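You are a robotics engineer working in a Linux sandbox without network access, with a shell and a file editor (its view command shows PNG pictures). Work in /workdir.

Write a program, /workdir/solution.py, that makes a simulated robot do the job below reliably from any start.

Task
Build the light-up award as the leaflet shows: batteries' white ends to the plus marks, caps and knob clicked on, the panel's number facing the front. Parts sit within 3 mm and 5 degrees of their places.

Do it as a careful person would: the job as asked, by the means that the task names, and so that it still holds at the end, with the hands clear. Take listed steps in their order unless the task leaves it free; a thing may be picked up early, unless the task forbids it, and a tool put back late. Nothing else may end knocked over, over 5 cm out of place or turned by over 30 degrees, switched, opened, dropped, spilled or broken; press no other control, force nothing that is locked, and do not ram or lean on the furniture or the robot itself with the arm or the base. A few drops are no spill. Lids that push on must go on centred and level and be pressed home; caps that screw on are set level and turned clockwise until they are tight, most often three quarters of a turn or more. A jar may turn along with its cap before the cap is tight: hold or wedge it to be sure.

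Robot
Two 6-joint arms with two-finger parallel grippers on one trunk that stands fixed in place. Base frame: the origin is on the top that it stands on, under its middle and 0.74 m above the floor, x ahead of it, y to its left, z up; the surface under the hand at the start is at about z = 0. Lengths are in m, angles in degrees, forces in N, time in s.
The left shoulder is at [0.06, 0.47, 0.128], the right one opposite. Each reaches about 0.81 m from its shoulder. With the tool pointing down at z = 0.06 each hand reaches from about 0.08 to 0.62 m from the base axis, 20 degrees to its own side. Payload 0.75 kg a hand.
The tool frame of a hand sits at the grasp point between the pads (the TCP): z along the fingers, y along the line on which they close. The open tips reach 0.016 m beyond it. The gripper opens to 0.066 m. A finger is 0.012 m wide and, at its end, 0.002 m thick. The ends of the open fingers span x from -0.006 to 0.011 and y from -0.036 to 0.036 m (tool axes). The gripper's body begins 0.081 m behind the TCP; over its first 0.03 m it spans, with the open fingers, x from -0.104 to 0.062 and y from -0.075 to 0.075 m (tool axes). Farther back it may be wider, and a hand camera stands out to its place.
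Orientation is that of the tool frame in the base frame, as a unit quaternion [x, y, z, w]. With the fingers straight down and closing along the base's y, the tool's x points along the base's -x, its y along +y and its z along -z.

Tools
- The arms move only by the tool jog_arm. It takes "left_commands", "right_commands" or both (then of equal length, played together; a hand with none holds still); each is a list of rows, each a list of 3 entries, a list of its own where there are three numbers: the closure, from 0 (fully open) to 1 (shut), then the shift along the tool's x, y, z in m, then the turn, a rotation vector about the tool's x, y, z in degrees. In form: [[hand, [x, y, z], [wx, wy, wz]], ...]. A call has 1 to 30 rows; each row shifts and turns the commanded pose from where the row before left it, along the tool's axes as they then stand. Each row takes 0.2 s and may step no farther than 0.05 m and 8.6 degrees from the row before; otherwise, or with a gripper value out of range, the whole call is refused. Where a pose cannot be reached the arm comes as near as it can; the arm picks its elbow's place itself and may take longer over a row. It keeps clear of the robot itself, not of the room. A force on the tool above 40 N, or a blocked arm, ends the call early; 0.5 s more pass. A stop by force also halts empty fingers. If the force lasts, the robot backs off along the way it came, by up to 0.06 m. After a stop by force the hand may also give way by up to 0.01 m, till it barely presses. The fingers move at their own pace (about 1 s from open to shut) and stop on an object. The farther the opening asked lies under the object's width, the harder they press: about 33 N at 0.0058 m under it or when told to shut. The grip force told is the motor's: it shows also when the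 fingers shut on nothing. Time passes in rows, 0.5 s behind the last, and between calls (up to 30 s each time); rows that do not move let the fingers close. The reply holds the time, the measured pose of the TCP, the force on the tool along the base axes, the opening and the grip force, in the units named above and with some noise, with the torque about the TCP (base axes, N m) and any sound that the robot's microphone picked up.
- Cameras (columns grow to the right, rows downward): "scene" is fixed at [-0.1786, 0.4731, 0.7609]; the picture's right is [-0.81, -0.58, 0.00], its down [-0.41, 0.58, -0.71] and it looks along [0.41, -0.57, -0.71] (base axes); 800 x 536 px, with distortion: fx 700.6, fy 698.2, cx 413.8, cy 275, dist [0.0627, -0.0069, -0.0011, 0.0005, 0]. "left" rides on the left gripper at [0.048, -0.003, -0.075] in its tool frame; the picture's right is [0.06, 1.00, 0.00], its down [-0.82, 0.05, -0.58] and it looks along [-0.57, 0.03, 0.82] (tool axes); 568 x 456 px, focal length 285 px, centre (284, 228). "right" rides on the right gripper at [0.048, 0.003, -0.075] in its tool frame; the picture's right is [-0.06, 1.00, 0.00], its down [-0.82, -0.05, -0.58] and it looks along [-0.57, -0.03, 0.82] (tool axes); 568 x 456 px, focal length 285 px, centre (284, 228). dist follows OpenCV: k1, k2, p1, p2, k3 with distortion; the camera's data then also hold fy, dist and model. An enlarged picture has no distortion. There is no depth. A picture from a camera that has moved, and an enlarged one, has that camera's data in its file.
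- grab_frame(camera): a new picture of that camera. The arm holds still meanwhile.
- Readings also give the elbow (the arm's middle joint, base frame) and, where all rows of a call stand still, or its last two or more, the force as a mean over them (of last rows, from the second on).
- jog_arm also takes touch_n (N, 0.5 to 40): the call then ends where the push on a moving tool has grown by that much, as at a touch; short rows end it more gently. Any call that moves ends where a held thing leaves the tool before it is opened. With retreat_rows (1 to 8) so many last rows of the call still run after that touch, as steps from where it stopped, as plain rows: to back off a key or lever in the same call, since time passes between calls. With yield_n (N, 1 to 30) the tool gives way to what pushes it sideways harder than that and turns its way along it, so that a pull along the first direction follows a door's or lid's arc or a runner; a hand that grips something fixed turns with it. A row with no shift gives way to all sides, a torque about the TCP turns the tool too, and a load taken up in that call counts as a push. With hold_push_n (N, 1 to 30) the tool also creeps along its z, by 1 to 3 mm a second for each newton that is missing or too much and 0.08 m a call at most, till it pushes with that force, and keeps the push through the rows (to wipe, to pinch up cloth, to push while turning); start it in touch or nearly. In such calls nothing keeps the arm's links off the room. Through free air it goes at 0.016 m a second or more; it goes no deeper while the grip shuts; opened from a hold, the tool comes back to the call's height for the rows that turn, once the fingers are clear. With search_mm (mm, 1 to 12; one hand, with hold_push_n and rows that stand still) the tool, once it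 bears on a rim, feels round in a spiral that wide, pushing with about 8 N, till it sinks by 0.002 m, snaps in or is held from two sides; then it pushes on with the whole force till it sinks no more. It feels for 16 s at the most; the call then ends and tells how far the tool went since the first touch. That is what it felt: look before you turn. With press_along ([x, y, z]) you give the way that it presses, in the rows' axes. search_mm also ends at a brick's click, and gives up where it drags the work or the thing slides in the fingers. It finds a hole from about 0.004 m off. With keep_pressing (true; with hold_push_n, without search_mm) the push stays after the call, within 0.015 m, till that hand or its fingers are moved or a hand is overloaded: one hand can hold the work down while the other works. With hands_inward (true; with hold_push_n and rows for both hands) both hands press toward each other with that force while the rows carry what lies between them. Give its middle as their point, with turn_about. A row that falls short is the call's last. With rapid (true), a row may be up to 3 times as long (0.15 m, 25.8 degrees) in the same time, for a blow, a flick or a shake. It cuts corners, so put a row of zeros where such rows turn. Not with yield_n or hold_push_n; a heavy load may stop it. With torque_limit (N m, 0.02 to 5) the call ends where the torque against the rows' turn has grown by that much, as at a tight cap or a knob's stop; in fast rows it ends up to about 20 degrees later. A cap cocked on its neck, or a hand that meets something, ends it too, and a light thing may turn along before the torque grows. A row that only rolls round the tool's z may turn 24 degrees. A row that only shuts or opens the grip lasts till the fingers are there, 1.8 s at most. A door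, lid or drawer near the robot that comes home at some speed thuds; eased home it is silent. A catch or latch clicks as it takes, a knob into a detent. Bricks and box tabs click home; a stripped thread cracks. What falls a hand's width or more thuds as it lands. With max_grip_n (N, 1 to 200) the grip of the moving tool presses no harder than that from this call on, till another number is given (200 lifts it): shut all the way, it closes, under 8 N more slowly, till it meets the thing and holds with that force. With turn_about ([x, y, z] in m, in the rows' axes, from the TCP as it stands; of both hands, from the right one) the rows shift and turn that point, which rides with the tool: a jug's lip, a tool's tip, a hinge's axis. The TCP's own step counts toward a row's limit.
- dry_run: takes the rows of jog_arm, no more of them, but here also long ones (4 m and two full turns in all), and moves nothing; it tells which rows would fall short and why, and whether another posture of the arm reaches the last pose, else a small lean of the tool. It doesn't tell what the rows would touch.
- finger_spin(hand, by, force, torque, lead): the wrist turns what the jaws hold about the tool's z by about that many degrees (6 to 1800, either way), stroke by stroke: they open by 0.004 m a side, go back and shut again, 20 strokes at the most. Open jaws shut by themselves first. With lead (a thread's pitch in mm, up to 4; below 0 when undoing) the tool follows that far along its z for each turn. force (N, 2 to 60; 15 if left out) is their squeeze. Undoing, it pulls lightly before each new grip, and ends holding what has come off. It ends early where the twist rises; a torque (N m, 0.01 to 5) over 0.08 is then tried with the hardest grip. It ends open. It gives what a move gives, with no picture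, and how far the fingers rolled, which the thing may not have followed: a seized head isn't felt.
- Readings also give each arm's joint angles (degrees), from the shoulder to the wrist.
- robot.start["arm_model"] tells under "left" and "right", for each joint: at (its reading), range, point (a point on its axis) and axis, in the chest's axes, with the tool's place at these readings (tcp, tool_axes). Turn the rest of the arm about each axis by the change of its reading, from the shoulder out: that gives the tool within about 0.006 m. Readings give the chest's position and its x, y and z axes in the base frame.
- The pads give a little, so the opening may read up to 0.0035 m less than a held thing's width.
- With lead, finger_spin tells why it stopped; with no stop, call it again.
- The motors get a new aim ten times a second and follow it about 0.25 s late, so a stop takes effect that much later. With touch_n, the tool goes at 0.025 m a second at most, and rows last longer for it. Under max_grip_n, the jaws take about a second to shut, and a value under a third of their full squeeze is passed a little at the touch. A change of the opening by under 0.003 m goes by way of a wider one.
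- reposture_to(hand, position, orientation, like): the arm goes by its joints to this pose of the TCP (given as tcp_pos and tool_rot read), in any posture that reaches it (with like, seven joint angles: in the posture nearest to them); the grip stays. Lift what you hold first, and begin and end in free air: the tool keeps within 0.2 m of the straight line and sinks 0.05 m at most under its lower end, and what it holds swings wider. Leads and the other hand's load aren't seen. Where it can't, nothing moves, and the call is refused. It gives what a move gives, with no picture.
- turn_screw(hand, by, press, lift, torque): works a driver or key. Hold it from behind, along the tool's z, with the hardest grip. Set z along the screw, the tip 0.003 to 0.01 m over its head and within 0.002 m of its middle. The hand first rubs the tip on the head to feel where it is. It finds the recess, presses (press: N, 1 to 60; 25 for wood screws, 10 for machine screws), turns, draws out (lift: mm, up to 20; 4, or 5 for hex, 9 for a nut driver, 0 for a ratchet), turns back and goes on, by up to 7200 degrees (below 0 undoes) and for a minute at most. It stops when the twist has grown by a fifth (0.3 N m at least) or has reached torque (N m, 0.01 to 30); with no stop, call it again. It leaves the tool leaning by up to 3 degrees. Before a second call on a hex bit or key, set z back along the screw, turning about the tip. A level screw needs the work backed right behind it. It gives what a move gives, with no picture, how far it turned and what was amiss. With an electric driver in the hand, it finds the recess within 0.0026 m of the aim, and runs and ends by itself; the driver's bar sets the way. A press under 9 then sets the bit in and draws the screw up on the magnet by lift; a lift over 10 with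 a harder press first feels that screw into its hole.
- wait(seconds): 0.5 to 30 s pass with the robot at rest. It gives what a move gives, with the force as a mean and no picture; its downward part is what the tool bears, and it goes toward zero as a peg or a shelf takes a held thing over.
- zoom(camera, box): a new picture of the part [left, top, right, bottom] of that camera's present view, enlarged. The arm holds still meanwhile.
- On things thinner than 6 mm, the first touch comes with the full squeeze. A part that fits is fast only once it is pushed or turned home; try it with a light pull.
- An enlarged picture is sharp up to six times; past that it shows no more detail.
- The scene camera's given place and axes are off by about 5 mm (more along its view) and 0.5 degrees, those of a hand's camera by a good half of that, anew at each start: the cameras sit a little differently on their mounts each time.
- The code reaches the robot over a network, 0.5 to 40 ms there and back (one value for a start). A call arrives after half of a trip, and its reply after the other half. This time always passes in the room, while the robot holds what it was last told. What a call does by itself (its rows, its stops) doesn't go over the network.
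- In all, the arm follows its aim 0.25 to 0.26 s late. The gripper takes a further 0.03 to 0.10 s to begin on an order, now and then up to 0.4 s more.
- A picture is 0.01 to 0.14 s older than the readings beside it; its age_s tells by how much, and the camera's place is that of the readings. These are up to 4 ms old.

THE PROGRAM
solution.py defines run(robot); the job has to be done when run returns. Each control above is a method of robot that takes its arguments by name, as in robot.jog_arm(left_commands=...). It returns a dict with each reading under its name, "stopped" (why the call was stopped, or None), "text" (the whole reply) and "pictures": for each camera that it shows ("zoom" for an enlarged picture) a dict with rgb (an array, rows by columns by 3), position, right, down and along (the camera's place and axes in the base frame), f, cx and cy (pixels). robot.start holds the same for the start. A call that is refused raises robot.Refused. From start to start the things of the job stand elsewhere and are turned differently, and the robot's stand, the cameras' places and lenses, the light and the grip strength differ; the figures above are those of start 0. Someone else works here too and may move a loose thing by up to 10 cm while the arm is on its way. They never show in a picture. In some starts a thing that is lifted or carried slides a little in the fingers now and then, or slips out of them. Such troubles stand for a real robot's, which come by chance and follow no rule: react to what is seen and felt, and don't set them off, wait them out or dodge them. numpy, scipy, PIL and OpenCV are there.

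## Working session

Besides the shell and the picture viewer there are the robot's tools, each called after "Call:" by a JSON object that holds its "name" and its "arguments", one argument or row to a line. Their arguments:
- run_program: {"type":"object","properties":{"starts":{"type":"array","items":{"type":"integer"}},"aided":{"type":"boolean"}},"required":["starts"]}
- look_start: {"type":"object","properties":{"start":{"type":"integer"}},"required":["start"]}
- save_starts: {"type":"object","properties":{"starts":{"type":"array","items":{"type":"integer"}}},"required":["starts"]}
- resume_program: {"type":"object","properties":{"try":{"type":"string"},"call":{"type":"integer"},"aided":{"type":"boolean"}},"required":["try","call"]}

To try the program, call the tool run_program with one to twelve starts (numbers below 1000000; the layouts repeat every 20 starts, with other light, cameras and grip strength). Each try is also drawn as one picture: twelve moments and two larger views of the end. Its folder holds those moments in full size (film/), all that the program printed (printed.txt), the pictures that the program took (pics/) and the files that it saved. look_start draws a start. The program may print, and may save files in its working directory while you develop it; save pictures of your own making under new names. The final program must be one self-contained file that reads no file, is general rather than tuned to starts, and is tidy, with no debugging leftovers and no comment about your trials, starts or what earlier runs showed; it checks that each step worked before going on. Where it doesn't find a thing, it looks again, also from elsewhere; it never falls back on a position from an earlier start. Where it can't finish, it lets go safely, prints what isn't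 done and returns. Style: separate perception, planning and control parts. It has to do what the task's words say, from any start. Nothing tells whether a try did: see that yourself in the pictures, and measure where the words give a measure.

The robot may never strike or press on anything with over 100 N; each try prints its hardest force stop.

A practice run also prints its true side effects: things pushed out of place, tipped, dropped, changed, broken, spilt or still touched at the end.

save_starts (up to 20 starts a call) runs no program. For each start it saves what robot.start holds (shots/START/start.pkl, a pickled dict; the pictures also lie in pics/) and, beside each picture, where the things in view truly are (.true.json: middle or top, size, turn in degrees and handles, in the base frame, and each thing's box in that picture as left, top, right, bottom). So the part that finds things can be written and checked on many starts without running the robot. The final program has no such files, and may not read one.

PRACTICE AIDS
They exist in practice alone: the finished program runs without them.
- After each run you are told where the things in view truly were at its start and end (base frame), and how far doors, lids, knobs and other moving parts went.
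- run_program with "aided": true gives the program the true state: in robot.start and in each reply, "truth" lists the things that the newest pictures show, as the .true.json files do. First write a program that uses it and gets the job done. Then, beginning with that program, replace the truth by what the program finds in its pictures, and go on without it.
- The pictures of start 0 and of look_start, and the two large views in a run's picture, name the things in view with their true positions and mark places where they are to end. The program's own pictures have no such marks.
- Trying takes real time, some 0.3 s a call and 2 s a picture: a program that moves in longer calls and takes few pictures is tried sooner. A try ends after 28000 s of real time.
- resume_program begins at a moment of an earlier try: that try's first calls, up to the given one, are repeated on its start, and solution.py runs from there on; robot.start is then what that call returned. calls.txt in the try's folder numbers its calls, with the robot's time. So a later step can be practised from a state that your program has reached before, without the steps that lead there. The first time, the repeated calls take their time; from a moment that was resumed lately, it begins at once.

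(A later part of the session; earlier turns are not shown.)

```bash
cd /workdir/dev; cat s10_kit.py s11_parts.py s12_kinds.py
```

```text
# ======================================================================================================================
# The kit and the hand, drawn in millimetres
# The base's frame stands under its middle: x to the back, y to the left, z up.
# ======================================================================================================================

BOARD_TOP = 0.015
RIM, FLOOR = 28, 6
POSTS = ((18, 81), (18, -81))
SHAFT = (-28, -81)
BOARD = (-140, 180, -420, 420)
LEAFLET_LEAN = 27 * DEG


def draw_base():
    shape = Shape(2.5)
    outline, cavity = rounded(-51, 51, -95, 95, 8), rounded(-41, 41, -68, 68, 4)
    shape.ring(outline, RIM)
    shape.ring(outline, 0, facing=-1, weight=0.5)
    shape.uprights(outline, 0, RIM)
    shape.ring(cavity, RIM, pocket=True)
    shape.ring(cavity, FLOOR, pocket=True, weight=0.5)
    shape.solid(rectangle(-45, 45, -90, 90), 0, FLOOR)
    for (x, y), radius, top in ((POSTS[0], 4, 44), (POSTS[1], 4, 44), (SHAFT, 3, 45)):
        shape.ring(circle(x, y, radius - 0.9, 16), top, weight=2)
        shape.ring(circle(x, y, radius, 16), RIM, facing=-1)
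        shape.uprights(circle(x, y, radius), RIM, top - 1)
        shape.solid(circle(x, y, radius, 8), RIM, top - 1)
    cross = np.vstack([np.array([(1.4, 1.4), (1.4, 5), (-1.4, 5)]) @ rot_z(-quarter * math.pi / 2)[:2, :2]
                       for quarter in range(4)])
    bracket = np.array([(11.7, 48.3), (11.7, 67), (-11.7, 67), (-11.7, 48.3), (-8, 48.3), (-8, 61), (8, 61), (8, 48.3)])
    for side in (-1, 1):
        shape.solid(rectangle(41 * side, 51 * side, -88, 88), 0, RIM)
        shape.solid(rounded(-51, 51, *sorted((68 * side, 95 * side)), 8)[[0, 5, 6, 11, 12, 17, 18, 23]], 0, RIM)
        shape.solid(rectangle(-51, 51, 68 * side, 80 * side), 0, RIM)
        bay = 27.5 * side
        shape.ring(rectangle(-1.4, 1.4, bay + 10, bay + 20), FLOOR, weight=2)
        shape.ring(cross + [0, bay - 15], FLOOR, weight=2)
        shape.ring(bracket * side + [18, 0], 12.5)
        shape.ring(bracket * side + [18, 0], FLOOR, facing=-1, weight=0.5)
        shape.solid(rectangle(6.3, 29.7, 61 * side, 67 * side), FLOOR, 12.5)
        for x in (6.3, 26):
            shape.solid(rectangle(x, x + 3.7, 48.3 * side, 67 * side), FLOOR, 12.5)
        for x, y in itertools.product((-28.5, -10), (bay - 17, bay + 17)):
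            shape.prism(rectangle(x, x + 2.5, y - 3, y + 3), FLOOR, 17, foot=0.5)
        shape.prism(rectangle(*sorted((52.5 * side, 62 * side)), -71.1, 71.1), 0, 9, weight=0.15)
        shape.prism(rectangle(-38, 38, *sorted((96.5 * side, 106 * side))), 0, 9, weight=0.15)
    for y in (-55, 0, 55):
        shape.prism(rectangle(-23, -13, y - 1, y + 1), FLOOR, 20.5, foot=0)
    return shape


BASE = draw_base()


def draw_bar():
    shape = Shape(2)
    shape.prism(rectangle(-7, 7, -60, 60), 0, 15, foot=0.5)
    return shape


def draw_battery():
    shape = Shape(1.2)
    shape.lathe([(7, -25), (7, 9), (7, 23.6)], sharp=(0, 1, 2), frame=rot_x(math.pi / 2))
    return shape


def draw_cover():
    shape = Shape(2.5)
    shape.prism(rounded(-51, 51, -95, 95, 8), 0, 8)
    shape.prism(rounded(6, 30, -60, 60, 4), 8, 22, foot=0.5)
    shape.ring(rectangle(14.4, 21.6, -51, 51), 22, pocket=True, weight=1.5)
    for centre, radius in ((POSTS[0], 4.8), (POSTS[1], 4.8), (SHAFT, 4.2)):
        shape.ring(circle(*centre, radius, 16), 8, pocket=True, weight=2)
    return shape


def draw_cap():
    shape = Shape(1)
    shape.lathe([(9.5, 0), (9.5, 10), (8, 12.9)], sharp=(0, 2))
    return shape


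def draw_knob():
    shape = Shape(1)
    shape.lathe([(11.4, 0), (11.4, 14.2), (10.05, 16.3)], sharp=(0, 2), weights=(0.5, 0.5, 1.5))
    return shape


def draw_panel():
    """The panel's face is drawn as seen from the front: to the right, and up."""
    shape, face = Shape(3), np.array([[0, 0, -1], [-1, 0, 0], [0, 1, 0]], float)
    shape.prism(np.vstack([[(-50, 0), (50, 0)], circle(0, 84, 50, 48)[:25]]), -2.95, 2.95, frame=face)
    star = np.where(np.arange(10)[:, None] % 2, circle(0, 0, 10.8, 10), circle(0, 0, 27, 10))
    shape.ring(star @ rot_z(-math.pi / 2)[:2, :2] + [0, 95.7], 3.1, frame=face)
    shape.ring(rectangle(-36.2, 36.2, 35.5, 38.3), 3.1, frame=face)
    return shape


def draw_stand():
    shape = Shape(2.5)
    shape.prism(rectangle(-14, 14, -60, 60), 0, 22)
    shape.ring(rectangle(-4, 4, -52.2, 52.2), 22, pocket=True)
    return shape


def draw_leaflet():
    """Its frame stands under the middle of its lower edge; it leans back on a strut."""
    shape, face = Shape(8), rot_y(LEAFLET_LEAN) @ np.array([[0, 0, -1], [-1, 0, 0], [0, 1, 0]], float)
    shape.prism(rectangle(-210, 210, 0, 297), -1, 0, frame=face)
    top = face @ [0, 297, 0]
    shape.solids = [Solid(np.array([(x, y, z) for y in (-210, 210) for x, z in ((0.5, 0), top[::2], (195, 0))]) * MM)]
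    return shape


def draw_table():
    shape = Shape()
    shape.block(-1000, 1500, -1500, 1500, -100, 0)
    return shape


def draw_trunk():
    """The robot's mast and the feet of its arms."""
    shape = Shape()
    shape.solid(circle(0, 0, 60, 8), 0, 80)
    shape.solid(circle(0, 0, 42, 8), 0, 1000)
    for y in (-470, 470):
        shape.solid(circle(60, y, 108, 8), 0, 22)
        shape.solid(circle(60, y, 70, 8), 0, 170)
    return shape


def draw_board():
    """The board with its rails and pegs, in the base's frame."""
    shape = Shape()
    shape.block(*BOARD, -15, 0)
    for y in (-190, -300):
        shape.block(34, 116, y - 5, y + 5, 0, 8)
    for x, y in itertools.product((-23, -39, -73, -89), (183, 217)):
        shape.block(x - 2, x + 2, y - 3.5, y + 3.5, 0, 4)
    return shape


def draw_finger(side):
    """A finger in the tool's frame, with the jaws shut."""
    shape = Shape(1)
    tip = np.array([(-1.8, 0, 16.5), (8.5, 0, 16.5), (8.5, 1.9, 16.5), (-1.8, 1.9, 16.5)]) * [1, side, 1]
    root = np.array([(-17, 3.4, -58), (28, 3.4, -58), (28, 22.5, -58), (-17, 22.5, -58)]) * [1, side, 1]
    inward, toward_camera = -Y_AXIS * side, unit([1, 0, 0.26])
    shape.edge(tip[0], tip[1], (inward, Z_AXIS), weight=2)
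    shape.edge(tip[1], tip[2], (toward_camera, Z_AXIS), weight=4)
    shape.edge(tip[0], tip[0] + 0.4 * (root[0] - tip[0]), (inward, -X_AXIS))
    shape.edge(tip[2], tip[2] + 0.3 * (root[2] - tip[2]), (toward_camera, -inward))
    shape.solids.append(Solid(np.vstack([tip, root]) * MM))
    knuckle = np.array([(-18, -81), (22, -81), (29, -54), (29, -48), (25, -42), (-13, -42)])
    shape.solids.append(Solid(np.array([(x, y * side, z) for x, z in knuckle for y in (4, 28)]) * MM))
    shape.block(-22, 22, 4 * side, 42 * side, -81, -66)
    return shape


def draw_hand():
    """The gripper's body and its two camera housings, in the tool's frame."""
    shape = Shape()
    shape.block(-30, 32, -75, 75, -112, -81)
    shape.block(30, 64, -14, 14, -115, -78)
    shape.block(-115, -55, -24, 24, -145, -88)
    shape.block(-60, 35, -32, 32, -150, -100)
    shape.block(-35, 35, -35, 35, -235, -150)
    return shape


def draw_link():
    """An upper arm or a forearm, along z."""
    shape = Shape()
    shape.block(-42, 42, -45, 45, -30, 320)
    return shape


TABLE, TRUNK, BOARD_SHAPE, HAND, LINK = draw_table(), draw_trunk(), draw_board(), draw_hand(), draw_link()
FINGERS = {side: draw_finger(side) for side in (-1, 1)}
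FINGERTIPS = np.array([3.4, 0, 16.5]) * MM       # midway between the fingers' ends
FULL_OPENING = 0.066
DOWN = rot_y(math.pi)


def fingers_at(tool, opening):
    return [(finger, tool @ pose([0, side * opening / 2, 0])) for side, finger in FINGERS.items()]


def at(x=0, y=0, z=0, rotation=None):
    return pose(np.array([x, y, z]) * MM, rotation)


class Kind:
    """A kind of thing: its drawing, its look from above as (paint, outline) patches, the yaws at which that look is
    sought, and the poses in which the thing rests on the ground under it."""

    def __init__(self, name, shape, patches, yaws, rests):
        self.name, self.shape, self.patches, self.rests = name, shape, patches, rests
        self.yaws = np.array(yaws) * DEG
        corners = shape.corners()
        self.middle = (corners.min(axis=0) + corners.max(axis=0)) / 2
        self.radius = np.linalg.norm(corners - self.middle, axis=1).max()


class Part(Kind):
    """A kind of part of the kit.

    twins: the turns that leave the part as it is; seats: where it belongs, in the base's frame; lead_in: how far above
    its seat it first meets it; push: the force that sends it home."""

    def __init__(self, *look, grips, twins, seats, lead_in, push):
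        super().__init__(*look)
        self.grips = sorted(grips, key=lambda grip: grip.cost)
        self.twins, self.seats, self.lead_in, self.push = twins, seats, lead_in * MM, push
        self.skin = self.shape.skin(8 * MM)


Grip = collections.namedtuple('Grip', 'tool width cost')      # the tool's pose is given in the part's frame


def pinches(width, depth, along=0, centre=(0, 0), yaw=90, cost=0.0):
    """Grips from above with the fingertips at a depth and some way toward the camera, leaning by various tilts."""
    return [Grip(at(*centre, depth + 5 * abs(math.sin(tilt * DEG)), rot_z((yaw + side) * DEG) @ DOWN)
                 @ at(along, rotation=rot_y(tilt * DEG)) @ pose(-FINGERTIPS), width * MM, cost + (tilt / 20) ** 2)
            for side in (0, 180) for tilt in (0, -10, 10, -20, 20, -28, 28, -35, 35, -42, 42)]


AS_IT_IS, HALF_TURN = at(), at(rotation=rot_z(math.pi))
ANY_YAW = [at(rotation=rot_z(yaw * DEG)) for yaw in range(0, 360, 15)]

BASE_KIND = Kind('base', BASE, [('walnut', rectangle(-51, 51, -95, 95))], range(0, 180, 5), [AS_IT_IS, HALF_TURN])
LEAFLET = Kind('leaflet', draw_leaflet(), [('paper', rectangle(4, 14, -210, 210))], range(-30, 31, 2), [AS_IT_IS])
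STAND = Kind('stand', draw_stand(), [('pine', rectangle(-14, 14, -60, 60))], range(0, 180, 10), [AS_IT_IS])
BAR = Part('LED bar', draw_bar(), [('white', rectangle(-7, 7, -60, 60))], range(0, 180, 6), [AS_IT_IS],
           grips=pinches(14, 4, 12) + pinches(14, 4, 32, cost=0.5) + pinches(14, 4, -25, cost=2)
           + pinches(14, 4, 48, cost=2),
           twins=[AS_IT_IS, HALF_TURN], seats=[at(18, 0, FLOOR)], lead_in=6.5, push=6)
BATTERY = Part('battery', draw_battery(), [('teal', rectangle(-7, 7, -9, 25)), ('white', rectangle(-7, 7, -24, -9))],
               range(0, 360, 12), [at(z=7)],
               grips=pinches(14, -4.5) + pinches(50, -4.5, yaw=0, cost=1) + pinches(14, -4.5, 15, cost=1)
               + pinches(14, -4.5, -15, cost=1),
               twins=[AS_IT_IS], seats=[at(-18, 27.5, 15), at(-18, -27.5, 15)], lead_in=10, push=10)
COVER = Part('cover', draw_cover(), [('pine', rectangle(-51, 51, -95, 95))], range(0, 180, 5),
             [at(z=6), at(z=6) @ HALF_TURN],
             grips=pinches(24, 10.5, centre=(18, 0)), twins=[AS_IT_IS], seats=[at(z=RIM)], lead_in=16, push=8)
CAP = Part('cap', draw_cap(), [('brass', circle(0, 0, 9.5))], [0], [AS_IT_IS],
           grips=pinches(19, 3.5), twins=ANY_YAW, seats=[at(*post, 36) for post in POSTS], lead_in=8, push=22)
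KNOB = Part('knob', draw_knob(), [('dark', circle(0, 0, 11.4))], [0], [AS_IT_IS],
            grips=pinches(22.8, 5), twins=ANY_YAW, seats=[at(*SHAFT, 36)], lead_in=9, push=22)
PANEL = Part('panel', draw_panel(), [], [0], [AS_IT_IS],
             grips=pinches(6, 100, 12), twins=[AS_IT_IS], seats=[at(18, 0, 22)], lead_in=28, push=6)
ORDER = (BAR, BATTERY, COVER, CAP, KNOB, PANEL)


class Thing:
    """Something on the table: where it was last seen, and its seat in the base's frame once it is built in."""

    def __init__(self, kind, place=None):
        self.kind, self.place, self.seat = kind, place, None


class Bench:
    """All that is known of the table."""

    def __init__(self):
        self.base, self.leaflet, self.stand = Thing(BASE_KIND), Thing(LEAFLET), Thing(STAND)
        self.parts = [Thing(kind) for kind in ORDER for _ in kind.seats]
        self.casts = {}

    def of_kind(self, kind):
        return [thing for thing in self.parts if thing.kind is kind]

    def placed(self, but=()):
        """The shapes of all known things, each with its pose."""
        return [(thing.kind.shape, thing.place) for thing in [self.base, self.leaflet, self.stand] + self.parts
                if thing.place is not None and thing not in but]

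    def solids(self, but=()):
        board = [] if self.base.place is None else [(BOARD_SHAPE, self.base.place)]
        return [(TABLE, AS_IT_IS), (TRUNK, AS_IT_IS)] + board + self.placed(but)

    def screens(self):
        """What is left out of the pictures when things are sought."""
        return [(TRUNK, AS_IT_IS)] + ([] if self.leaflet.place is None else [(LEAFLET.shape, self.leaflet.place)])

    def ground(self, flat):
        """The height of the table or the board at each point."""
        if self.base.place is None:
            return np.full(flat.shape[:-1], BOARD_TOP)
        x, y = np.moveaxis((flat - self.base.place[:2, 3]) @ self.base.place[:2, :2], -1, 0) / MM
        return BOARD_TOP * ((x > BOARD[0]) & (x < BOARD[1]) & (y > BOARD[2]) & (y < BOARD[3]))
```

```bash
cd /workdir/dev; cat s20_fit.py s22_find.py
```

```text
# ======================================================================================================================
# Perception: pictures, and fitting a shape's edges to them
# ======================================================================================================================

class View:
    """A picture without distortion, and the pose of its camera (x right, y down, z along the view)."""

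    def __init__(self, rgb, camera, focal, centre, valid=None, riders=(), source='scene'):
        self.rgb, self.camera, self.focal, self.centre = rgb, camera, focal, np.asarray(centre, float)
        self.source = source
        self.size = np.array(rgb.shape[1::-1])
        self.valid = np.ones(rgb.shape[:2], bool) if valid is None else valid
        self.riders = list(riders)       # shapes that stand in the way, placed in the camera's frame
        self.tones = cv2.GaussianBlur(rgb.astype(np.float32) + 25, (0, 0), 0.7)

    @classmethod
    def of(cls, picture, camera=None):
        if camera is None:
            camera = camera_pose(picture)
        rgb, centre = picture['rgb'], np.array([picture['cx'], picture['cy']]) - PIXEL_MIDDLE
        if picture.get('dist') is not None:
            lens = np.array([[picture['f'], 0, centre[0]], [0, picture.get('fy', picture['f']), centre[1]], [0, 0, 1]])
            square = lens.copy()
            square[1, 1] = picture['f']
            rgb = cv2.undistort(rgb, lens, np.asarray(picture['dist'], float), None, square)
        return cls(rgb, camera, picture['f'], centre)

    @property
    def eye(self):
        return self.camera[:3, 3]

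    def add_riders(self, riders):
        self.riders = self.riders + riders
        covered = np.zeros(self.valid.shape, np.uint8)
        for shape, place in riders:
            for solid in shape.solids:
                points = solid.ahead_of(place, 3 * MM)
                if len(points) > 2:
                    pixels = np.clip(self.centre + self.focal * points[:, :2] / points[:, 2:], -2e4, 2e4)
                    cv2.fillConvexPoly(covered, cv2.convexHull(pixels.astype(np.int32)), 1)
        self.valid = self.valid & (cv2.dilate(covered, np.ones((5, 5), np.uint8)) == 0)

    def without(self, placed):
        """The same view with the placed shapes masked out."""
        view = copy.copy(self)
        view.add_riders([(shape, inverse(self.camera) @ place) for shape, place in placed])
        return view

    def hidden(self, points, blockers=()):
        """Which points lie behind the riders or the given placed shapes."""
        hidden = np.zeros(len(points), bool)
        for shape, place in [(shape, self.camera @ place) for shape, place in self.riders] + list(blockers):
            local = inverse(place)
            eye, local_points = apply(local, self.eye), apply(local, points)
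            for solid in shape.solids:
                hidden |= solid.hides(eye, local_points, 0.4 * MM)
        return hidden

    def project(self, points):
        local = apply(inverse(self.camera), points)
        return self.centre + self.focal * local[..., :2] / np.maximum(local[..., 2:], 1e-4)

    def rays(self, pixels):
        flat = (np.asarray(pixels, float) - self.centre) / self.focal
        return unit(np.concatenate([flat, np.ones_like(flat[..., :1])], axis=-1)) @ self.camera[:3, :3].T

    def on_level(self, pixels, height):
        rays = self.rays(pixels)
        return self.eye + rays * (height - self.eye[2]) / np.minimum(rays[..., 2:], -1e-3)

    def frames(self, pixels, border=2):
        return ((pixels >= border) & (pixels <= self.size - 1 - border)).all(axis=-1)

    def shows(self, pixels, border=2):
        column, row = np.moveaxis(np.clip(pixels, 0, self.size - 1).round().astype(int), -1, 0)
        return self.frames(pixels, border) & self.valid[row, column]

    def pixel_size(self, point):
        return max((point - self.eye) @ self.camera[:3, 2], 1 * MM) / self.focal

    def coarser(self, point, pixel_size):
        """The picture scaled down until a pixel covers about that much at a point."""
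        factor = round(pixel_size / self.pixel_size(point))
        if factor < 2:
            return self
        columns, rows = self.size // factor
        rgb = cv2.resize(self.rgb[:rows * factor, :columns * factor], (columns, rows), interpolation=cv2.INTER_AREA)
        return View(rgb, self.camera, self.focal / factor, (self.centre + 0.5) / factor - 0.5,
                    self.valid[::factor, ::factor][:rows, :columns], self.riders, self.source)

    def sample(self, pixels, image=None):
        pixels = np.asarray(pixels, np.float32)
        grid = pixels.reshape(-1, pixels.shape[-2], 2)
        found = cv2.remap(self.tones if image is None else image, grid, None, cv2.INTER_LINEAR,
                          borderMode=cv2.BORDER_REPLICATE)
        return found.reshape(pixels.shape[:-1] + (-1,))

    def aimed_at(self, point, pixel_size, half):
        """The picture as a camera at the same place would take it, looking straight at a point."""
        ray = point - self.eye
        camera = pose(self.eye, turn_onto(self.camera[:3, 2], ray) @ self.camera[:3, :3])
        focal = np.linalg.norm(ray) / pixel_size
        grid = np.moveaxis(np.mgrid[-half:half + 1, -half:half + 1][::-1], 0, -1) / focal
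        pixels = self.project(apply(camera, np.concatenate([grid, np.ones_like(grid[..., :1])], axis=-1)))
        shrink = self.focal / focal
        source = cv2.GaussianBlur(self.rgb, (0, 0), 0.4 * shrink) if shrink > 1.5 else self.rgb
        return View(self.sample(pixels, source), camera, focal, (half, half), self.shows(pixels, 1))


PIXEL_MIDDLE = 0.5


def camera_pose(picture):
    axes = np.c_[picture['right'], picture['down'], picture['along']]
    return pose(picture['position'], Rotation.from_matrix(axes).as_matrix())


class EdgeSamples:
    """Points on the edges of a placed shape that a view should show, with their pixels and image normals."""

    def __init__(self, view, shape, place, blockers=(), apart=0.0):
        edges = shape.seen_edges(apply(inverse(place), view.eye))
        edges = edges[view.frames(view.project(apply(place, edges[:, :3])), 3)]
        edges = edges[~view.hidden(apply(place, edges[:, :3]), blockers)]
        pixels = view.project(apply(place, edges[:, :3]))
        along = view.project(apply(place, edges[:, :3] + 0.1 * MM * edges[:, 3:6])) - pixels
        keep = np.unique((pixels / apart).round(), axis=0, return_index=True)[1] if apart else slice(None)
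        self.points, self.pixels, self.weights = edges[keep, :3], pixels[keep], edges[keep, 13]
        self.along = unit(along[keep])
        self.across = self.along[:, ::-1] * [1, -1]

    def find_edges(self, view, reach):
        """For each point: how far across the edge the picture's best edge lies (pixels), and its contrast."""
        offsets = np.arange(-reach - 2, reach + 3)
        profile = sum(view.sample((self.pixels + side * self.along)[:, None] + offsets[:, None] * self.across[:, None])
                      for side in (-1.5, 0, 1.5)) / 3
        slope = np.linalg.norm(profile[:, 2:] - profile[:, :-2], axis=2)
        before, middle, after = slope[:, :-2], slope[:, 1:-1], slope[:, 2:]
        contrast = middle / profile[:, 2:-2].mean(axis=2)
        peaks = (middle >= before) & (middle > after) & (contrast > FAINT_EDGE)
        merit = peaks * np.sqrt(np.minimum(contrast, 0.6)) * np.exp(-(offsets[2:-2] / reach) ** 2)
        best = np.arange(len(merit)), merit.argmax(axis=1)
        fine = (before[best] - after[best]) / np.minimum(2 * (before[best] - 2 * middle[best] + after[best]), -1e-6)
        return offsets[2:-2][best[1]] + np.clip(fine, -0.5, 0.5), contrast[best] * peaks[best]


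FAINT_EDGE = 0.06


class Fit:
    """A fitted pose, the share of the shape's edges that were found there, and how well they pin the pose down."""

    def __init__(self, place, support, count, information):
        self.place, self.support, self.count, self.information = place, support, count, information

    def spread(self):
        return np.sqrt(np.diag(np.linalg.inv(self.information)))


def looseness(shift, tilt):
    """The information matrix of a guess that is good to so many metres and radians, along its own axes."""
    return np.diag(1 / np.r_[np.broadcast_to(shift, 3), np.broadcast_to(tilt, 3)] ** 2)


def edge_rates(view, samples, place):
    """How many pixels each sample moves across its edge for a unit step of the shape, in its own axes."""
    to_camera = inverse(view.camera) @ place
    local = apply(to_camera, samples.points)
    depthward = -(samples.across * local[:, :2]).sum(axis=1) / local[:, 2]
    by_shift = (np.c_[samples.across, depthward] * view.focal / local[:, 2:]) @ to_camera[:3, :3]
    return np.c_[by_shift, np.cross(samples.points, by_shift)]


def fit_shape(views, shape, start, belief, trust, blockers=(), reaches=(6, 4, 3, 2, 2)):
    """Moves a shape from its start until its edges lie on those of the views, held softly to a believed pose."""
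    place, information, found, expected = start, trust, 0.0, 0.0
    for reach in reaches:
        rates, misses, weights, expected = [np.zeros((0, 6))], [[]], [[]], 0.0
        for view in views:
            samples = EdgeSamples(view, shape, place, blockers)
            if len(samples.points):
                miss, contrast = samples.find_edges(view, reach)
                rates.append(edge_rates(view, samples, place))
                misses.append(miss)
                weights.append(samples.weights * np.minimum(contrast / (3 * FAINT_EDGE), 1))
                expected += samples.weights.sum()
        rates, misses, weights = np.vstack(rates), np.concatenate(misses), np.concatenate(weights)
        to_belief, step = step_between(place, belief), np.zeros(6)
        for _ in range(4):
            robust = weights / (1 + ((misses - rates @ step) / (0.4 * reach)) ** 2) ** 2
            scaled = rates * (robust / (0.5 + 0.25 * reach) ** 2)[:, None]
            information = trust + scaled.T @ rates
            step = np.linalg.solve(information, trust @ to_belief + scaled.T @ misses)
        place = stepped(place, step)
        found = weights[np.abs(misses - rates @ step) < 1.2].sum()
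    return Fit(place, found / max(expected, 1.0), expected, information)


def search_shape(view, shape, guesses, reach, pixel_size, blockers=(), keep=3):
    """Slides each guessed pose over the picture, up to a reach in metres; gives the best poses with their scores."""
    corners = apply(guesses[0], shape.corners())
    middle = corners.mean(axis=0)
    slide = int(reach / pixel_size)
    half = slide + int(1.15 * np.linalg.norm(corners - middle, axis=1).max() / pixel_size) + 4
    crop = view.aimed_at(middle, pixel_size, half)
    slopes = [cv2.Sobel(np.log(crop.tones), -1, *order, scale=0.25) for order in ((1, 0), (0, 1))]
    total = np.sqrt((slopes[0] ** 2 + slopes[1] ** 2).sum(axis=2)) + 1e-6
    usable = cv2.erode(crop.valid.astype(np.uint8), np.ones((5, 5), np.uint8)) > 0
    answers = []
    for angle in np.arange(8) * math.pi / 8:
        slope = np.linalg.norm(slopes[0] * math.cos(angle) + slopes[1] * math.sin(angle), axis=2)
        answer = cv2.GaussianBlur((slope / total) ** 8 * total ** 2 / (total ** 2 + 0.15 ** 2), (0, 0), 0.9)
        answers.append(np.pad(np.where(usable, answer, 0.1).astype(np.float32), slide))
    results = []
    for guess in guesses:
        samples = EdgeSamples(crop, shape, guess, blockers, apart=2.0)
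        bins = (np.arctan2(samples.across[:, 1], samples.across[:, 0]) * 8 / math.pi).round().astype(int) % 8
        score = np.zeros((2 * slide + 1,) * 2, np.float32)
        for (column, row), index in zip(samples.pixels.round().astype(int), bins):
            score += answers[index][row:row + 2 * slide + 1, column:column + 2 * slide + 1]
        score /= max(len(bins), 10)
        for _ in range(2):
            row, column = np.unravel_index(score.argmax(), score.shape)
            swing = turn_onto(crop.camera[:3, 2], crop.rays(crop.centre + [column - slide, row - slide]))
            results.append((float(score[row, column]), pose(view.eye, swing) @ pose(-view.eye) @ guess, guess))
            cv2.circle(score, (int(column), int(row)), 4, 0, -1)
    return sorted(results, key=lambda result: -result[0])[:keep]


def match_shape(view, shape, guesses, reach, trust, blockers=(), tries=3):
    """Finds a shape near one of the guessed poses: by sliding, then by a coarse fit, then by a fine one."""
    middle = apply(guesses[0], shape.corners().mean(axis=0))
    pixel_size = max(0.4 * shape.spacing * MM, view.pixel_size(middle))
    coarse = view.coarser(middle, pixel_size)
    fits = []
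    for _, start, guess in search_shape(view, shape, guesses, reach, pixel_size, blockers, tries):
        fits.append((fit_shape([coarse], shape, start, guess, trust, blockers, reaches=(6, 4, 3, 2, 2)), guess))
    fit, guess = max(fits, key=lambda pair: pair[0].support)
    if coarse is view:
        return fit
    fine = fit_shape([view.coarser(middle, pixel_size / 3)], shape, fit.place, guess, trust, blockers, (5, 3, 3))
    return Fit(fine.place, fit.support, fit.count, fine.information)


# ======================================================================================================================
# Perception: finding things by their paints, and confirming them by their edges
# ======================================================================================================================

CELL = 2 * MM
TABLE_AREA = (np.array([0.02, -0.72]), np.array([0.78, 0.72]))


def ramp(values, low, high):
    return np.clip((values - low) / (high - low), 0, 1)


def log_colours(tones):
    """Redness, yellowness and lightness, on scales on which the exposure and the colour cast only add a constant."""
    logs = np.log(tones - 15)
    return np.stack([logs[..., 0] - logs[..., 1], logs[..., 1] - logs[..., 2], logs.mean(axis=-1)], axis=-1)


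def colour_cast(views):
    """The redness and yellowness that a camera gives to grey things."""
    colours = np.vstack([log_colours(view.tones[::6, ::6][view.valid[::6, ::6]]) for view in views])
    colours = colours[(colours[:, 2] > math.log(80)) & (colours[:, 2] < math.log(200)), :2]
    cast = np.percentile(colours, 15, axis=0)
    for width in (0.1, 0.06, 0.04):
        cast = np.median(colours[np.linalg.norm(colours - cast, axis=1) < width], axis=0)
    return cast


def paint_share(paint, colours):
    """How much each colour, taken against the board's grey, looks like a paint."""
    red, yellow, light = np.moveaxis(colours, -1, 0)
    grey = 1 - ramp(np.hypot(red, yellow), 0.07, 0.15)
    return {'teal': lambda: ramp(-red, 0.06, 0.2),
            'brass': lambda: ramp(yellow, 0.38, 0.52),
            'pine': lambda: ramp(yellow, 0.2, 0.26) * (1 - ramp(yellow, 0.45, 0.55)),
            'walnut': lambda: ramp(red - yellow, 0.0, 0.07) * ramp(red, 0.1, 0.18),
            'white': lambda: grey * ramp(light, 0.12, 0.36),
            'paper': lambda: (1 - ramp(np.hypot(red, yellow), 0.1, 0.18)) * ramp(light, 0.1, 0.3),
            'dark': lambda: grey * ramp(-light, 0.12, 0.5)}[paint]()


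def stencil(outline, yaw, half):
    """Weights whose sum over a chart is high where an outline is filled and its surroundings are not."""
    inside = np.zeros((2 * half + 1,) * 2, np.uint8)
    corners = outline @ rot_z(yaw)[:2, :2].T * MM / CELL + half
    cv2.fillConvexPoly(inside, (corners[:, ::-1] * 16).round().astype(np.int32), 1, shift=4)
    apart = cv2.distanceTransform(1 - inside, cv2.DIST_L2, 3)
    around = (apart > 2) & (apart < 6)
    return (inside / inside.sum() - 1.2 * around / around.sum()).astype(np.float32)


def upright_trust(place, shift, tilt):
    """Like looseness, but with the doubts given along the room's axes."""
    axes = np.kron(np.eye(2), place[:3, :3])
    return axes.T @ looseness(shift, tilt) @ axes


def board_lightness(view, cast):
    """How light the board would look in a view."""
    pixels = np.argwhere(view.valid[::8, ::8])[:, ::-1] * 8
    flat = view.on_level(pixels, BOARD_TOP)[:, :2]
    on_table = ((flat > TABLE_AREA[0]) & (flat < TABLE_AREA[1])).all(axis=1)
    colours = log_colours(view.tones[pixels[:, 1], pixels[:, 0]])[on_table if on_table.any() else slice(None)]
    return np.percentile(colours[:, 2] - 0.15 * ramp(colours[:, 1] - cast[1], 0.05, 0.15), 45)


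class Chart:
    """Some views of the table, laid together as a map of colours in which things are sought."""

    HEIGHT = 11 * MM
    LEAST_PAINT, LEAST_SUPPORT = 0.12, 0.55

    def __init__(self, bench, views, area=TABLE_AREA):
        self.views, self.screens = views, bench.screens()
        low, high = np.maximum(area[0], TABLE_AREA[0]), np.minimum(area[1], TABLE_AREA[1])
        flat = np.moveaxis(np.mgrid[low[0]:high[0]:CELL, low[1]:high[1]:CELL], 0, -1)
        self.ground = np.dstack([flat, bench.ground(flat)])
        self.layers, self.weights = [], np.full(flat.shape[:2], 1e-3)
        points = self.ground + Z_AXIS * self.HEIGHT
        for view in views:
            view = view.coarser(points.mean(axis=(0, 1)), CELL / 2).without(self.screens)
            pixels, cast = view.project(points), bench.casts[view.source]
            shown = view.shows(pixels)
            if shown.any():
                colours = log_colours(view.sample(pixels)[shown]) - np.r_[cast, board_lightness(view, cast)]
                weight = unit(points[shown] - view.eye)[:, 2] ** 4
                self.layers.append((shown, weight, colours.astype(np.float32)))
                self.weights[shown] += weight

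    def paint(self, name):
        total = np.zeros_like(self.weights)
        for shown, weight, colours in self.layers:
            total[shown] += weight * paint_share(name, colours)
        return (total / self.weights).astype(np.float32)

    def spots(self, kind):
        """The places where the paints look most like the kind: (score, frame on the ground), best first."""
        paints = [self.paint(name) for name, _ in kind.patches]
        extent = max(np.linalg.norm(outline, axis=1).max() for _, outline in kind.patches) * MM
        best, yaws = np.full(self.weights.shape, -1, np.float32), np.zeros(self.weights.shape)
        for yaw in kind.yaws:
            scores = [np.maximum(cv2.filter2D(paint, -1, stencil(outline, yaw, int(extent / CELL) + 7),
                                              borderType=cv2.BORDER_CONSTANT), 0)
                      for paint, (_, outline) in zip(paints, kind.patches)]
            score = scores[0] * (0.5 + 0.5 * scores[-1] if len(scores) > 1 else 1)
            yaws[score > best] = yaw
            best = np.maximum(best, score)
        while best.max() > self.LEAST_PAINT:
            index = np.unravel_index(best.argmax(), best.shape)
            yield float(best[index]), pose(self.ground[index], rot_z(yaws[index]))
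            apart = np.linalg.norm(self.ground[..., :2] - self.ground[index][:2], axis=2)
            best[apart < max(0.6 * extent, 0.014)] = -1

    def best_views(self, kind, place, count):
        """The views that show most of a placed thing, and show it largest."""
        points = apply(place, kind.shape.edges[::5, :3])

        def merit(view):
            shown = view.shows(view.project(points)) & ~view.hidden(points, self.screens)
            ray = place[:3, 3] - view.eye
            return shown.mean() ** 3 * view.focal * -unit(ray)[2] / np.linalg.norm(ray)

        merits = np.array([merit(view) for view in self.views])
        return [self.views[index] for index in np.argsort(-merits)[:count] if merits[index] > 0]

    def confirm(self, kind, spot):
        """The best fit of the kind's edges near a spot."""
        yaws = (0, -4 * DEG, 4 * DEG) if len(kind.yaws) > 1 else (0,)
        guesses = [spot @ pose(rotation=rot_z(yaw)) @ rest for rest in kind.rests for yaw in yaws]
        trust = upright_trust(guesses[0], [0.02, 0.02, 0.004], np.array([2, 2, 10]) * DEG)
        fits = [match_shape(view, kind.shape, guesses, 0.008 + 0.1 * kind.radius, trust, self.screens)
                for view in self.best_views(kind, guesses[0], 2)]
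        return max(fits, key=lambda fit: fit.support * fit.count, default=None)

    def find(self, kind, taken=()):
        """The fit of the likeliest thing of a kind that is at none of the taken places, or None."""
        best, best_merit = None, 0.0
        free = ((score, spot) for score, spot in self.spots(kind)
                if all(np.linalg.norm(spot[:2, 3] - place[:2, 3]) > 0.013 for place in taken))
        for score, spot in itertools.islice(free, 5):
            if score <= best_merit:
                break
            fit = self.confirm(kind, spot)
            if fit and fit.support > self.LEAST_SUPPORT and score * fit.support ** 2 > best_merit:
                best, best_merit = fit, score * fit.support ** 2
        return best
```

```bash
cd /workdir/dev; cat s25_cal.py s30_plan.py s32_grasp.py
```

```text
# ======================================================================================================================
# Perception: calibrating the arms on the base
# ======================================================================================================================

class HandView(View):
    """A picture of a hand's camera, with the joint readings from which its pose follows."""

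    def __init__(self, picture, arm, reading, opening):
        super().__init__(picture['rgb'], None, picture['f'], np.array([picture['cx'], picture['cy']]) - PIXEL_MIDDLE,
                         source=arm.side)
        self.arm, self.reading, self.opening = arm, reading, opening
        self.repose()

    def repose(self):
        self.tool = self.arm.tool(self.reading + self.arm.offsets)
        self.camera = self.tool @ self.arm.mount
        self.riders, self.valid = [], np.ones_like(self.valid)
        self.add_riders(fingers_at(inverse(self.arm.mount), self.opening))


def whitener(information, shift, tilt):
    """Scales a pose error to standard deviations, given a fit's information and a floor of doubt."""
    return np.linalg.cholesky(np.linalg.inv(np.linalg.inv(information) + np.linalg.inv(looseness(shift, tilt)))).T


def sight_fingers(views):
    """The camera's pose on the tool as the open fingers show it, and the whitener of its error."""
    both = Shape()
    both.edges = np.vstack([finger.edges + np.r_[place[:3, 3], np.zeros(11)]
                            for finger, place in fingers_at(np.eye(4), views[0].opening)])
    mount = views[0].arm.mount
    plain = [View(view.rgb, mount, view.focal, view.centre) for view in views]
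    starts = [pose(np.array([x, y, 0]) * MM) for x in (-4, 0, 4) for y in (-4, 0, 4)]
    trust = looseness(4 * MM, 0.4 * DEG)
    best = max((fit_shape(plain[::2], both, start, np.eye(4), trust, reaches=(12, 8, 6, 4, 3)) for start in starts),
               key=lambda fit: fit.support)
    fit = fit_shape(plain, both, best.place, np.eye(4), trust, reaches=(3, 2, 2))
    return inverse(fit.place) @ mount, whitener(fit.information, 0.4 * MM, 0.3 * DEG)


class Calibration:
    """Solves for both arms' joint offsets and camera mounts, and for the base's place, from sightings of the base."""

    DOUBT = np.r_[[2 * DEG] * 6, [3 * MM] * 3, [0.3 * DEG] * 3]
    BASE_DOUBT = np.array([0.05, 0.05, 10 * DEG])

    def __init__(self, arms, base):
        self.arms, self.given_mounts = arms, [arm.mount.copy() for arm in arms]
        self.first_guess = pose([*base[:2, 3], BOARD_TOP], rot_z(heading(base[:3, 0])))
        self.base = self.first_guess
        self.sightings, self.fingers = [], {}
        self.unknowns = np.zeros(27)

    def sight(self, view, guess):
        """Adds a view, if it shows the base near a guessed pose."""
        if view.shows(view.project(apply(guess, BASE.edges[:, :3]))).mean() < 0.45:
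            return
        ray = unit(guess[:3, 3] - view.eye)
        guesses = [pose(guess[:3, 3] + ray * depth, turn(ray * roll * DEG) @ guess[:3, :3])
                   for roll in (0, -3, 3, -6, 6) for depth in (0, -0.012, 0.012)]
        fit = match_shape(view, BASE, guesses, 0.04, looseness(0.03, 6 * DEG))
        if fit.support > 0.72 and fit.count > 300:
            self.sightings.append((self.arms.index(view.arm), view.reading, inverse(view.camera) @ fit.place,
                                   whitener(fit.information, 0.4 * MM, 0.08 * DEG)))

    def unpack(self, unknowns):
        x, y, yaw = unknowns[24:] * self.BASE_DOUBT
        values = unknowns[:24].reshape(2, 12) * self.DOUBT
        mounts = [stepped(np.eye(4), value[6:]) @ given for value, given in zip(values, self.given_mounts)]
        return values[:, :6], mounts, self.first_guess @ pose([x, y, 0], rot_z(yaw))

    def errors(self, unknowns):
        offsets, mounts, base = self.unpack(unknowns)
        errors = [unknowns]
        for index, reading, seen, scale in self.sightings:
            camera = self.arms[index].tool(reading + offsets[index]) @ mounts[index]
            errors.append(scale @ step_between(camera @ seen, base))
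        for arm, (mount, scale) in self.fingers.items():
            errors.append(scale @ step_between(np.eye(4), mount @ inverse(mounts[self.arms.index(arm)])))
        return np.concatenate(errors)

    def solve(self):
        for loss in ('linear', 'cauchy'):
            self.unknowns = least_squares(self.errors, self.unknowns, loss=loss, f_scale=3, max_nfev=6).x
        offsets, mounts, self.base = self.unpack(self.unknowns)
        for arm, offset, mount in zip(self.arms, offsets, mounts):
            arm.offsets, arm.mount = offset, mount


# ======================================================================================================================
# Planning: clearance, routes and places to look from
# ======================================================================================================================

HORIZON = 0.04       # clearances beyond this all count the same
TRAVEL_CLEARANCE = 0.02
HAND_SKIN = HAND.skin(14 * MM)
FINGER_SKINS = {side: np.vstack([finger.solids[0].skin(4 * MM), finger.skin(10 * MM)])
                for side, finger in FINGERS.items()}


class Obstacles:
    """Placed shapes that are in the way, and those that are to be given a wide berth."""

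    def __init__(self, placed, shunned=(), above=-math.inf):
        solids = [(solid, place, berth) for group, berth in ((placed, 0.0), (shunned, 0.025))
                  for shape, place in group for solid in shape.solids
                  if apply(place, solid.corners)[:, 2].max() > above]
        self.planes = [solid.planes @ inverse(place) - [0, 0, 0, berth] for solid, place, berth in solids]
        self.low = np.array([apply(place, solid.corners).min(axis=0) - berth for solid, place, berth in solids])
        self.high = np.array([apply(place, solid.corners).max(axis=0) + berth for solid, place, berth in solids])

    def gap(self, points, radius=0.0, least=HORIZON):
        """How near balls around the points come to anything, if that is nearer than the least so far."""
        apart = np.maximum(self.low - points.max(axis=0), points.min(axis=0) - self.high).max(axis=1) - radius
        for index in np.argsort(apart):
            if apart[index] >= least:
                break
            planes = self.planes[index]
            gap = (points @ planes[:, :3].T + planes[:, 3]).max(axis=1).min() - radius
            least = min(least, max(gap, apart[index]))
        return least


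class Mover:
    """An arm among obstacles, with its jaws at some opening and perhaps a load (points in the tool's frame)."""

    def __init__(self, arm, obstacles, opening, load=None):
        self.arm, self.obstacles, self.load = arm, obstacles, load
        self.fingers = [skin + [0, side * opening / 2, 0] for side, skin in FINGER_SKINS.items()]

    def clearance(self, joints, enough=HORIZON):
        points, _, tool = self.arm.chain(joints)
        least = self.obstacles.gap(np.linspace(points[2], points[3], 6), 0.055, enough)
        least = self.obstacles.gap(apply(tool, HAND_SKIN), 0.005, least)
        for skin in self.fingers + ([] if self.load is None else [self.load]):
            least = self.obstacles.gap(apply(tool, skin), 0.0, least)
        return least

    def exits(self, joints):
        """Ways up from a posture into free air: straight up, back along the fingers, or by the shoulder."""
        tool, needed = self.arm.tool(joints), min(self.clearance(joints), 0.008) - 0.002
        lever = np.linalg.norm(tool[:2, 3] - self.arm.shoulder[:2])
        styles = (lambda rise: self.arm.reach(raised(tool, rise), -3 * DEG),
                  lambda rise: self.arm.reach(tool @ pose([0, 0, -rise]), -3 * DEG),
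                  lambda rise: joints - np.eye(6)[1] * rise / max(lever, 0.3))
        found = [[joints]] if self.clearance(joints) >= TRAVEL_CLEARANCE else []
        for style in styles:
            path = [joints]
            for count in range(1, 17):
                after = style(count * 0.015)
                if after is None or np.abs(after - path[-1]).max() > 25 * DEG:
                    break
                clearance = self.clearance(after)
                if clearance < needed:
                    break
                path = path + [after]
                if clearance >= TRAVEL_CLEARANCE and count in (1, 2, 3, 5, 7, 10, 13, 16):
                    found.append(path)
        return found

    def crossing(self, first, last, needed):
        """The joints turned evenly from one posture to another, or None if that comes too near to something."""
        reach = np.array([0.6, 0.6, 0.5, 0.25, 0.25, 0.15])
        count = math.ceil(max(np.linalg.norm((last - first) * reach) / 0.025, 1))
        path = list(np.linspace(first, last, count + 1)[1:])
        middle_first = sorted(range(count - 1), key=lambda index: abs(index - count / 2))
        return path if all(self.clearance(path[index], needed) >= needed for index in middle_first) else None

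    def route(self, start, goal):
        """Legs of a path that keeps clear of everything, each a list of postures; None if there is none."""
        needed = min(self.clearance(start), self.clearance(goal), TRAVEL_CLEARANCE)
        near = np.abs(goal - start).max() < 12 * DEG
        direct = self.crossing(start, goal, 0.8 * needed if near else TRAVEL_CLEARANCE)
        if direct:
            return [direct]
        pairs = sorted(itertools.product(self.exits(start), self.exits(goal)),
                       key=lambda pair: len(pair[0]) + len(pair[1]))
        for out, back in pairs:
            across = self.crossing(out[-1], back[-1], TRAVEL_CLEARANCE)
            if across:
                return [leg for leg in (out[1:], across, back[-2::-1]) if leg]
        return None


def straight_path(arm, start, goal, step=0.01):
    """Postures that take the tool straight to a goal, or None if one is out of reach."""
    first = arm.tool(start)
    between = step_between(first, goal)
    count = math.ceil(max(np.linalg.norm(between[:3]) / step, np.linalg.norm(between[3:]) / (4 * DEG), 1))
    path = [arm.reach(blend(first, goal, share), -4 * DEG) for share in np.arange(1, count + 1) / count]
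    return None if any(joints is None for joints in path) else path


CLEAR_RAY = unit([-0.2, 0, 1])      # in the tool's axes: the middle of what a hand's camera sees above the fingertips


def looking_at(arm, target, ray, yaw, distance):
    """The tool pose from which the hand's camera sees a target along a ray, with the picture turned by a yaw."""
    upright = rot_z(yaw) @ DOWN
    rotation = turn_onto(upright @ CLEAR_RAY, ray) @ upright
    return pose(target - unit(ray) * distance - rotation @ arm.mount[:3, 3], rotation)


def survey_poses(arm):
    """High poses from which a hand's camera sees its half of the table."""
    side = np.sign(arm.shoulder[1])
    rows = ((0.13, 0.15), (0.27, 0.2), (0.41, 0.26), (0.56, 0.29))
    poses = []
    for (y, eye_y), order in (((0.4, 0.38), 1), ((0.11, 0.17), -1)):
        for x, eye_x in rows[::order]:
            ray = np.array([x - eye_x, 0, -0.37])
            tool = looking_at(arm, np.array([x, side * eye_y, 0]), ray, 0.0, np.linalg.norm(ray))
            poses.append(tool)
    return poses


def calibration_poses(arm, target):
    """An endless, varied series of poses that show the base from well above it."""
    chance = np.random.default_rng(0)
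    for _ in range(3000):
        ray = np.r_[chance.uniform(-0.8, 0.8, 2), -1]
        tool = looking_at(arm, target, ray, chance.uniform(-100, 100) * DEG, chance.uniform(0.22, 0.32))
        if tool[2, 3] > 0.185 and arm.reach(tool, 3 * DEG) is not None:
            yield tool


# ======================================================================================================================
# Planning: which hand takes a part, and how
# ======================================================================================================================

HOVER = 0.04            # the height above a grasp or a seat from which the hand looks at it
APPROACH_GAP = 0.014    # how much wider than a part the fingers stand as they come down on it
RELEASE_GAP = 0.008
DETOUR_COST = 2.0

Handling = collections.namedtuple('Handling', 'arm grip start goal cost')      # start and goal are poses of the part


def strain(mover, tool):
    """How awkward it is to come down to a tool pose; infinite where it cannot be done."""
    postures = [mover.arm.reach(raised(tool, height), 2 * DEG) for height in (0, 4 * MM, HOVER / 2, HOVER + 0.01)]
    if any(joints is None for joints in postures) or mover.clearance(postures[0], 1 * MM) < 1 * MM:
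        return math.inf
    gap = HORIZON
    for joints in postures[1:]:
        gap = mover.clearance(joints, gap)
    return (3.5 * MM / max(gap, 1e-6)) ** 4 + (6 * DEG / min(mover.arm.leeway(joints) for joints in postures)) ** 2


def easiest(mover, places, grip):
    """The least strain with which a grip can be had at one of some places, and that place."""
    return min(((strain(mover, place @ grip.tool), place) for place in places), key=lambda option: option[0])


def plan_handling(arms, obstacles, grips, starts, goals, bound=20.0):
    """The easiest way to bring a part from one of some poses to one of some others in one go, or None."""
    best = None
    for grip, arm in itertools.product(grips, arms):
        if grip.cost >= bound:
            break
        taking, start = easiest(Mover(arm, obstacles, min(grip.width + APPROACH_GAP, FULL_OPENING)), starts, grip)
        if grip.cost + taking < bound:
            leaving, goal = easiest(Mover(arm, obstacles, grip.width + RELEASE_GAP), goals, grip)
            if grip.cost + taking + leaving < bound:
                bound = grip.cost + taking + leaving
                best = Handling(arm, grip, start, goal, bound)
    return best


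def free_spots(bench, thing, count):
    """Frames on the board, at various yaws, where a thing could lie with room around it; near to the base first."""
    around = Obstacles(bench.solids(but=[thing]), above=BOARD_TOP + 1 * MM)
    grid = sorted(itertools.product((-105, -55, 0, 55, 105), range(-300, 301, 50)), key=lambda spot: math.hypot(*spot))
    centres = [bench.base.place @ at(*spot) for spot in grid]
    roomy = [centre for centre in centres if around.gap(raised(centre, 3 * MM)[None, :3, 3]) > 0.03]
    spots = [centre @ yaw for centre in roomy for yaw in ANY_YAW[::3]]
    return [spot for spot in spots
            if around.gap(apply(spot @ thing.kind.rests[0], thing.kind.skin)) > 0.015][:count]


def plan_way(arms, bench, thing, seat):
    """The first handling on the easiest way to a seat, and whether it ends there and not at a stop on the board."""
    kind, obstacles = thing.kind, Obstacles(bench.solids(but=[thing]))

    def between(start, goal, bound):
        return plan_handling(arms, obstacles, kind.grips, [start @ twin for twin in kind.twins],
                             [goal @ twin for twin in kind.twins], bound)

    direct = between(thing.place, seat, 20.0)
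    best, bound = direct, direct.cost if direct else 20.0
    for spot in free_spots(bench, thing, 80) if kind is not PANEL else ():
        stop = spot @ kind.rests[0]
        onward = between(stop, seat, min(bound - DETOUR_COST - 1, 3.0))
        first = onward and between(thing.place, stop, bound - DETOUR_COST - onward.cost)
        if first:
            best, bound = first, first.cost + onward.cost + DETOUR_COST - 0.2
    return best, best is direct
```

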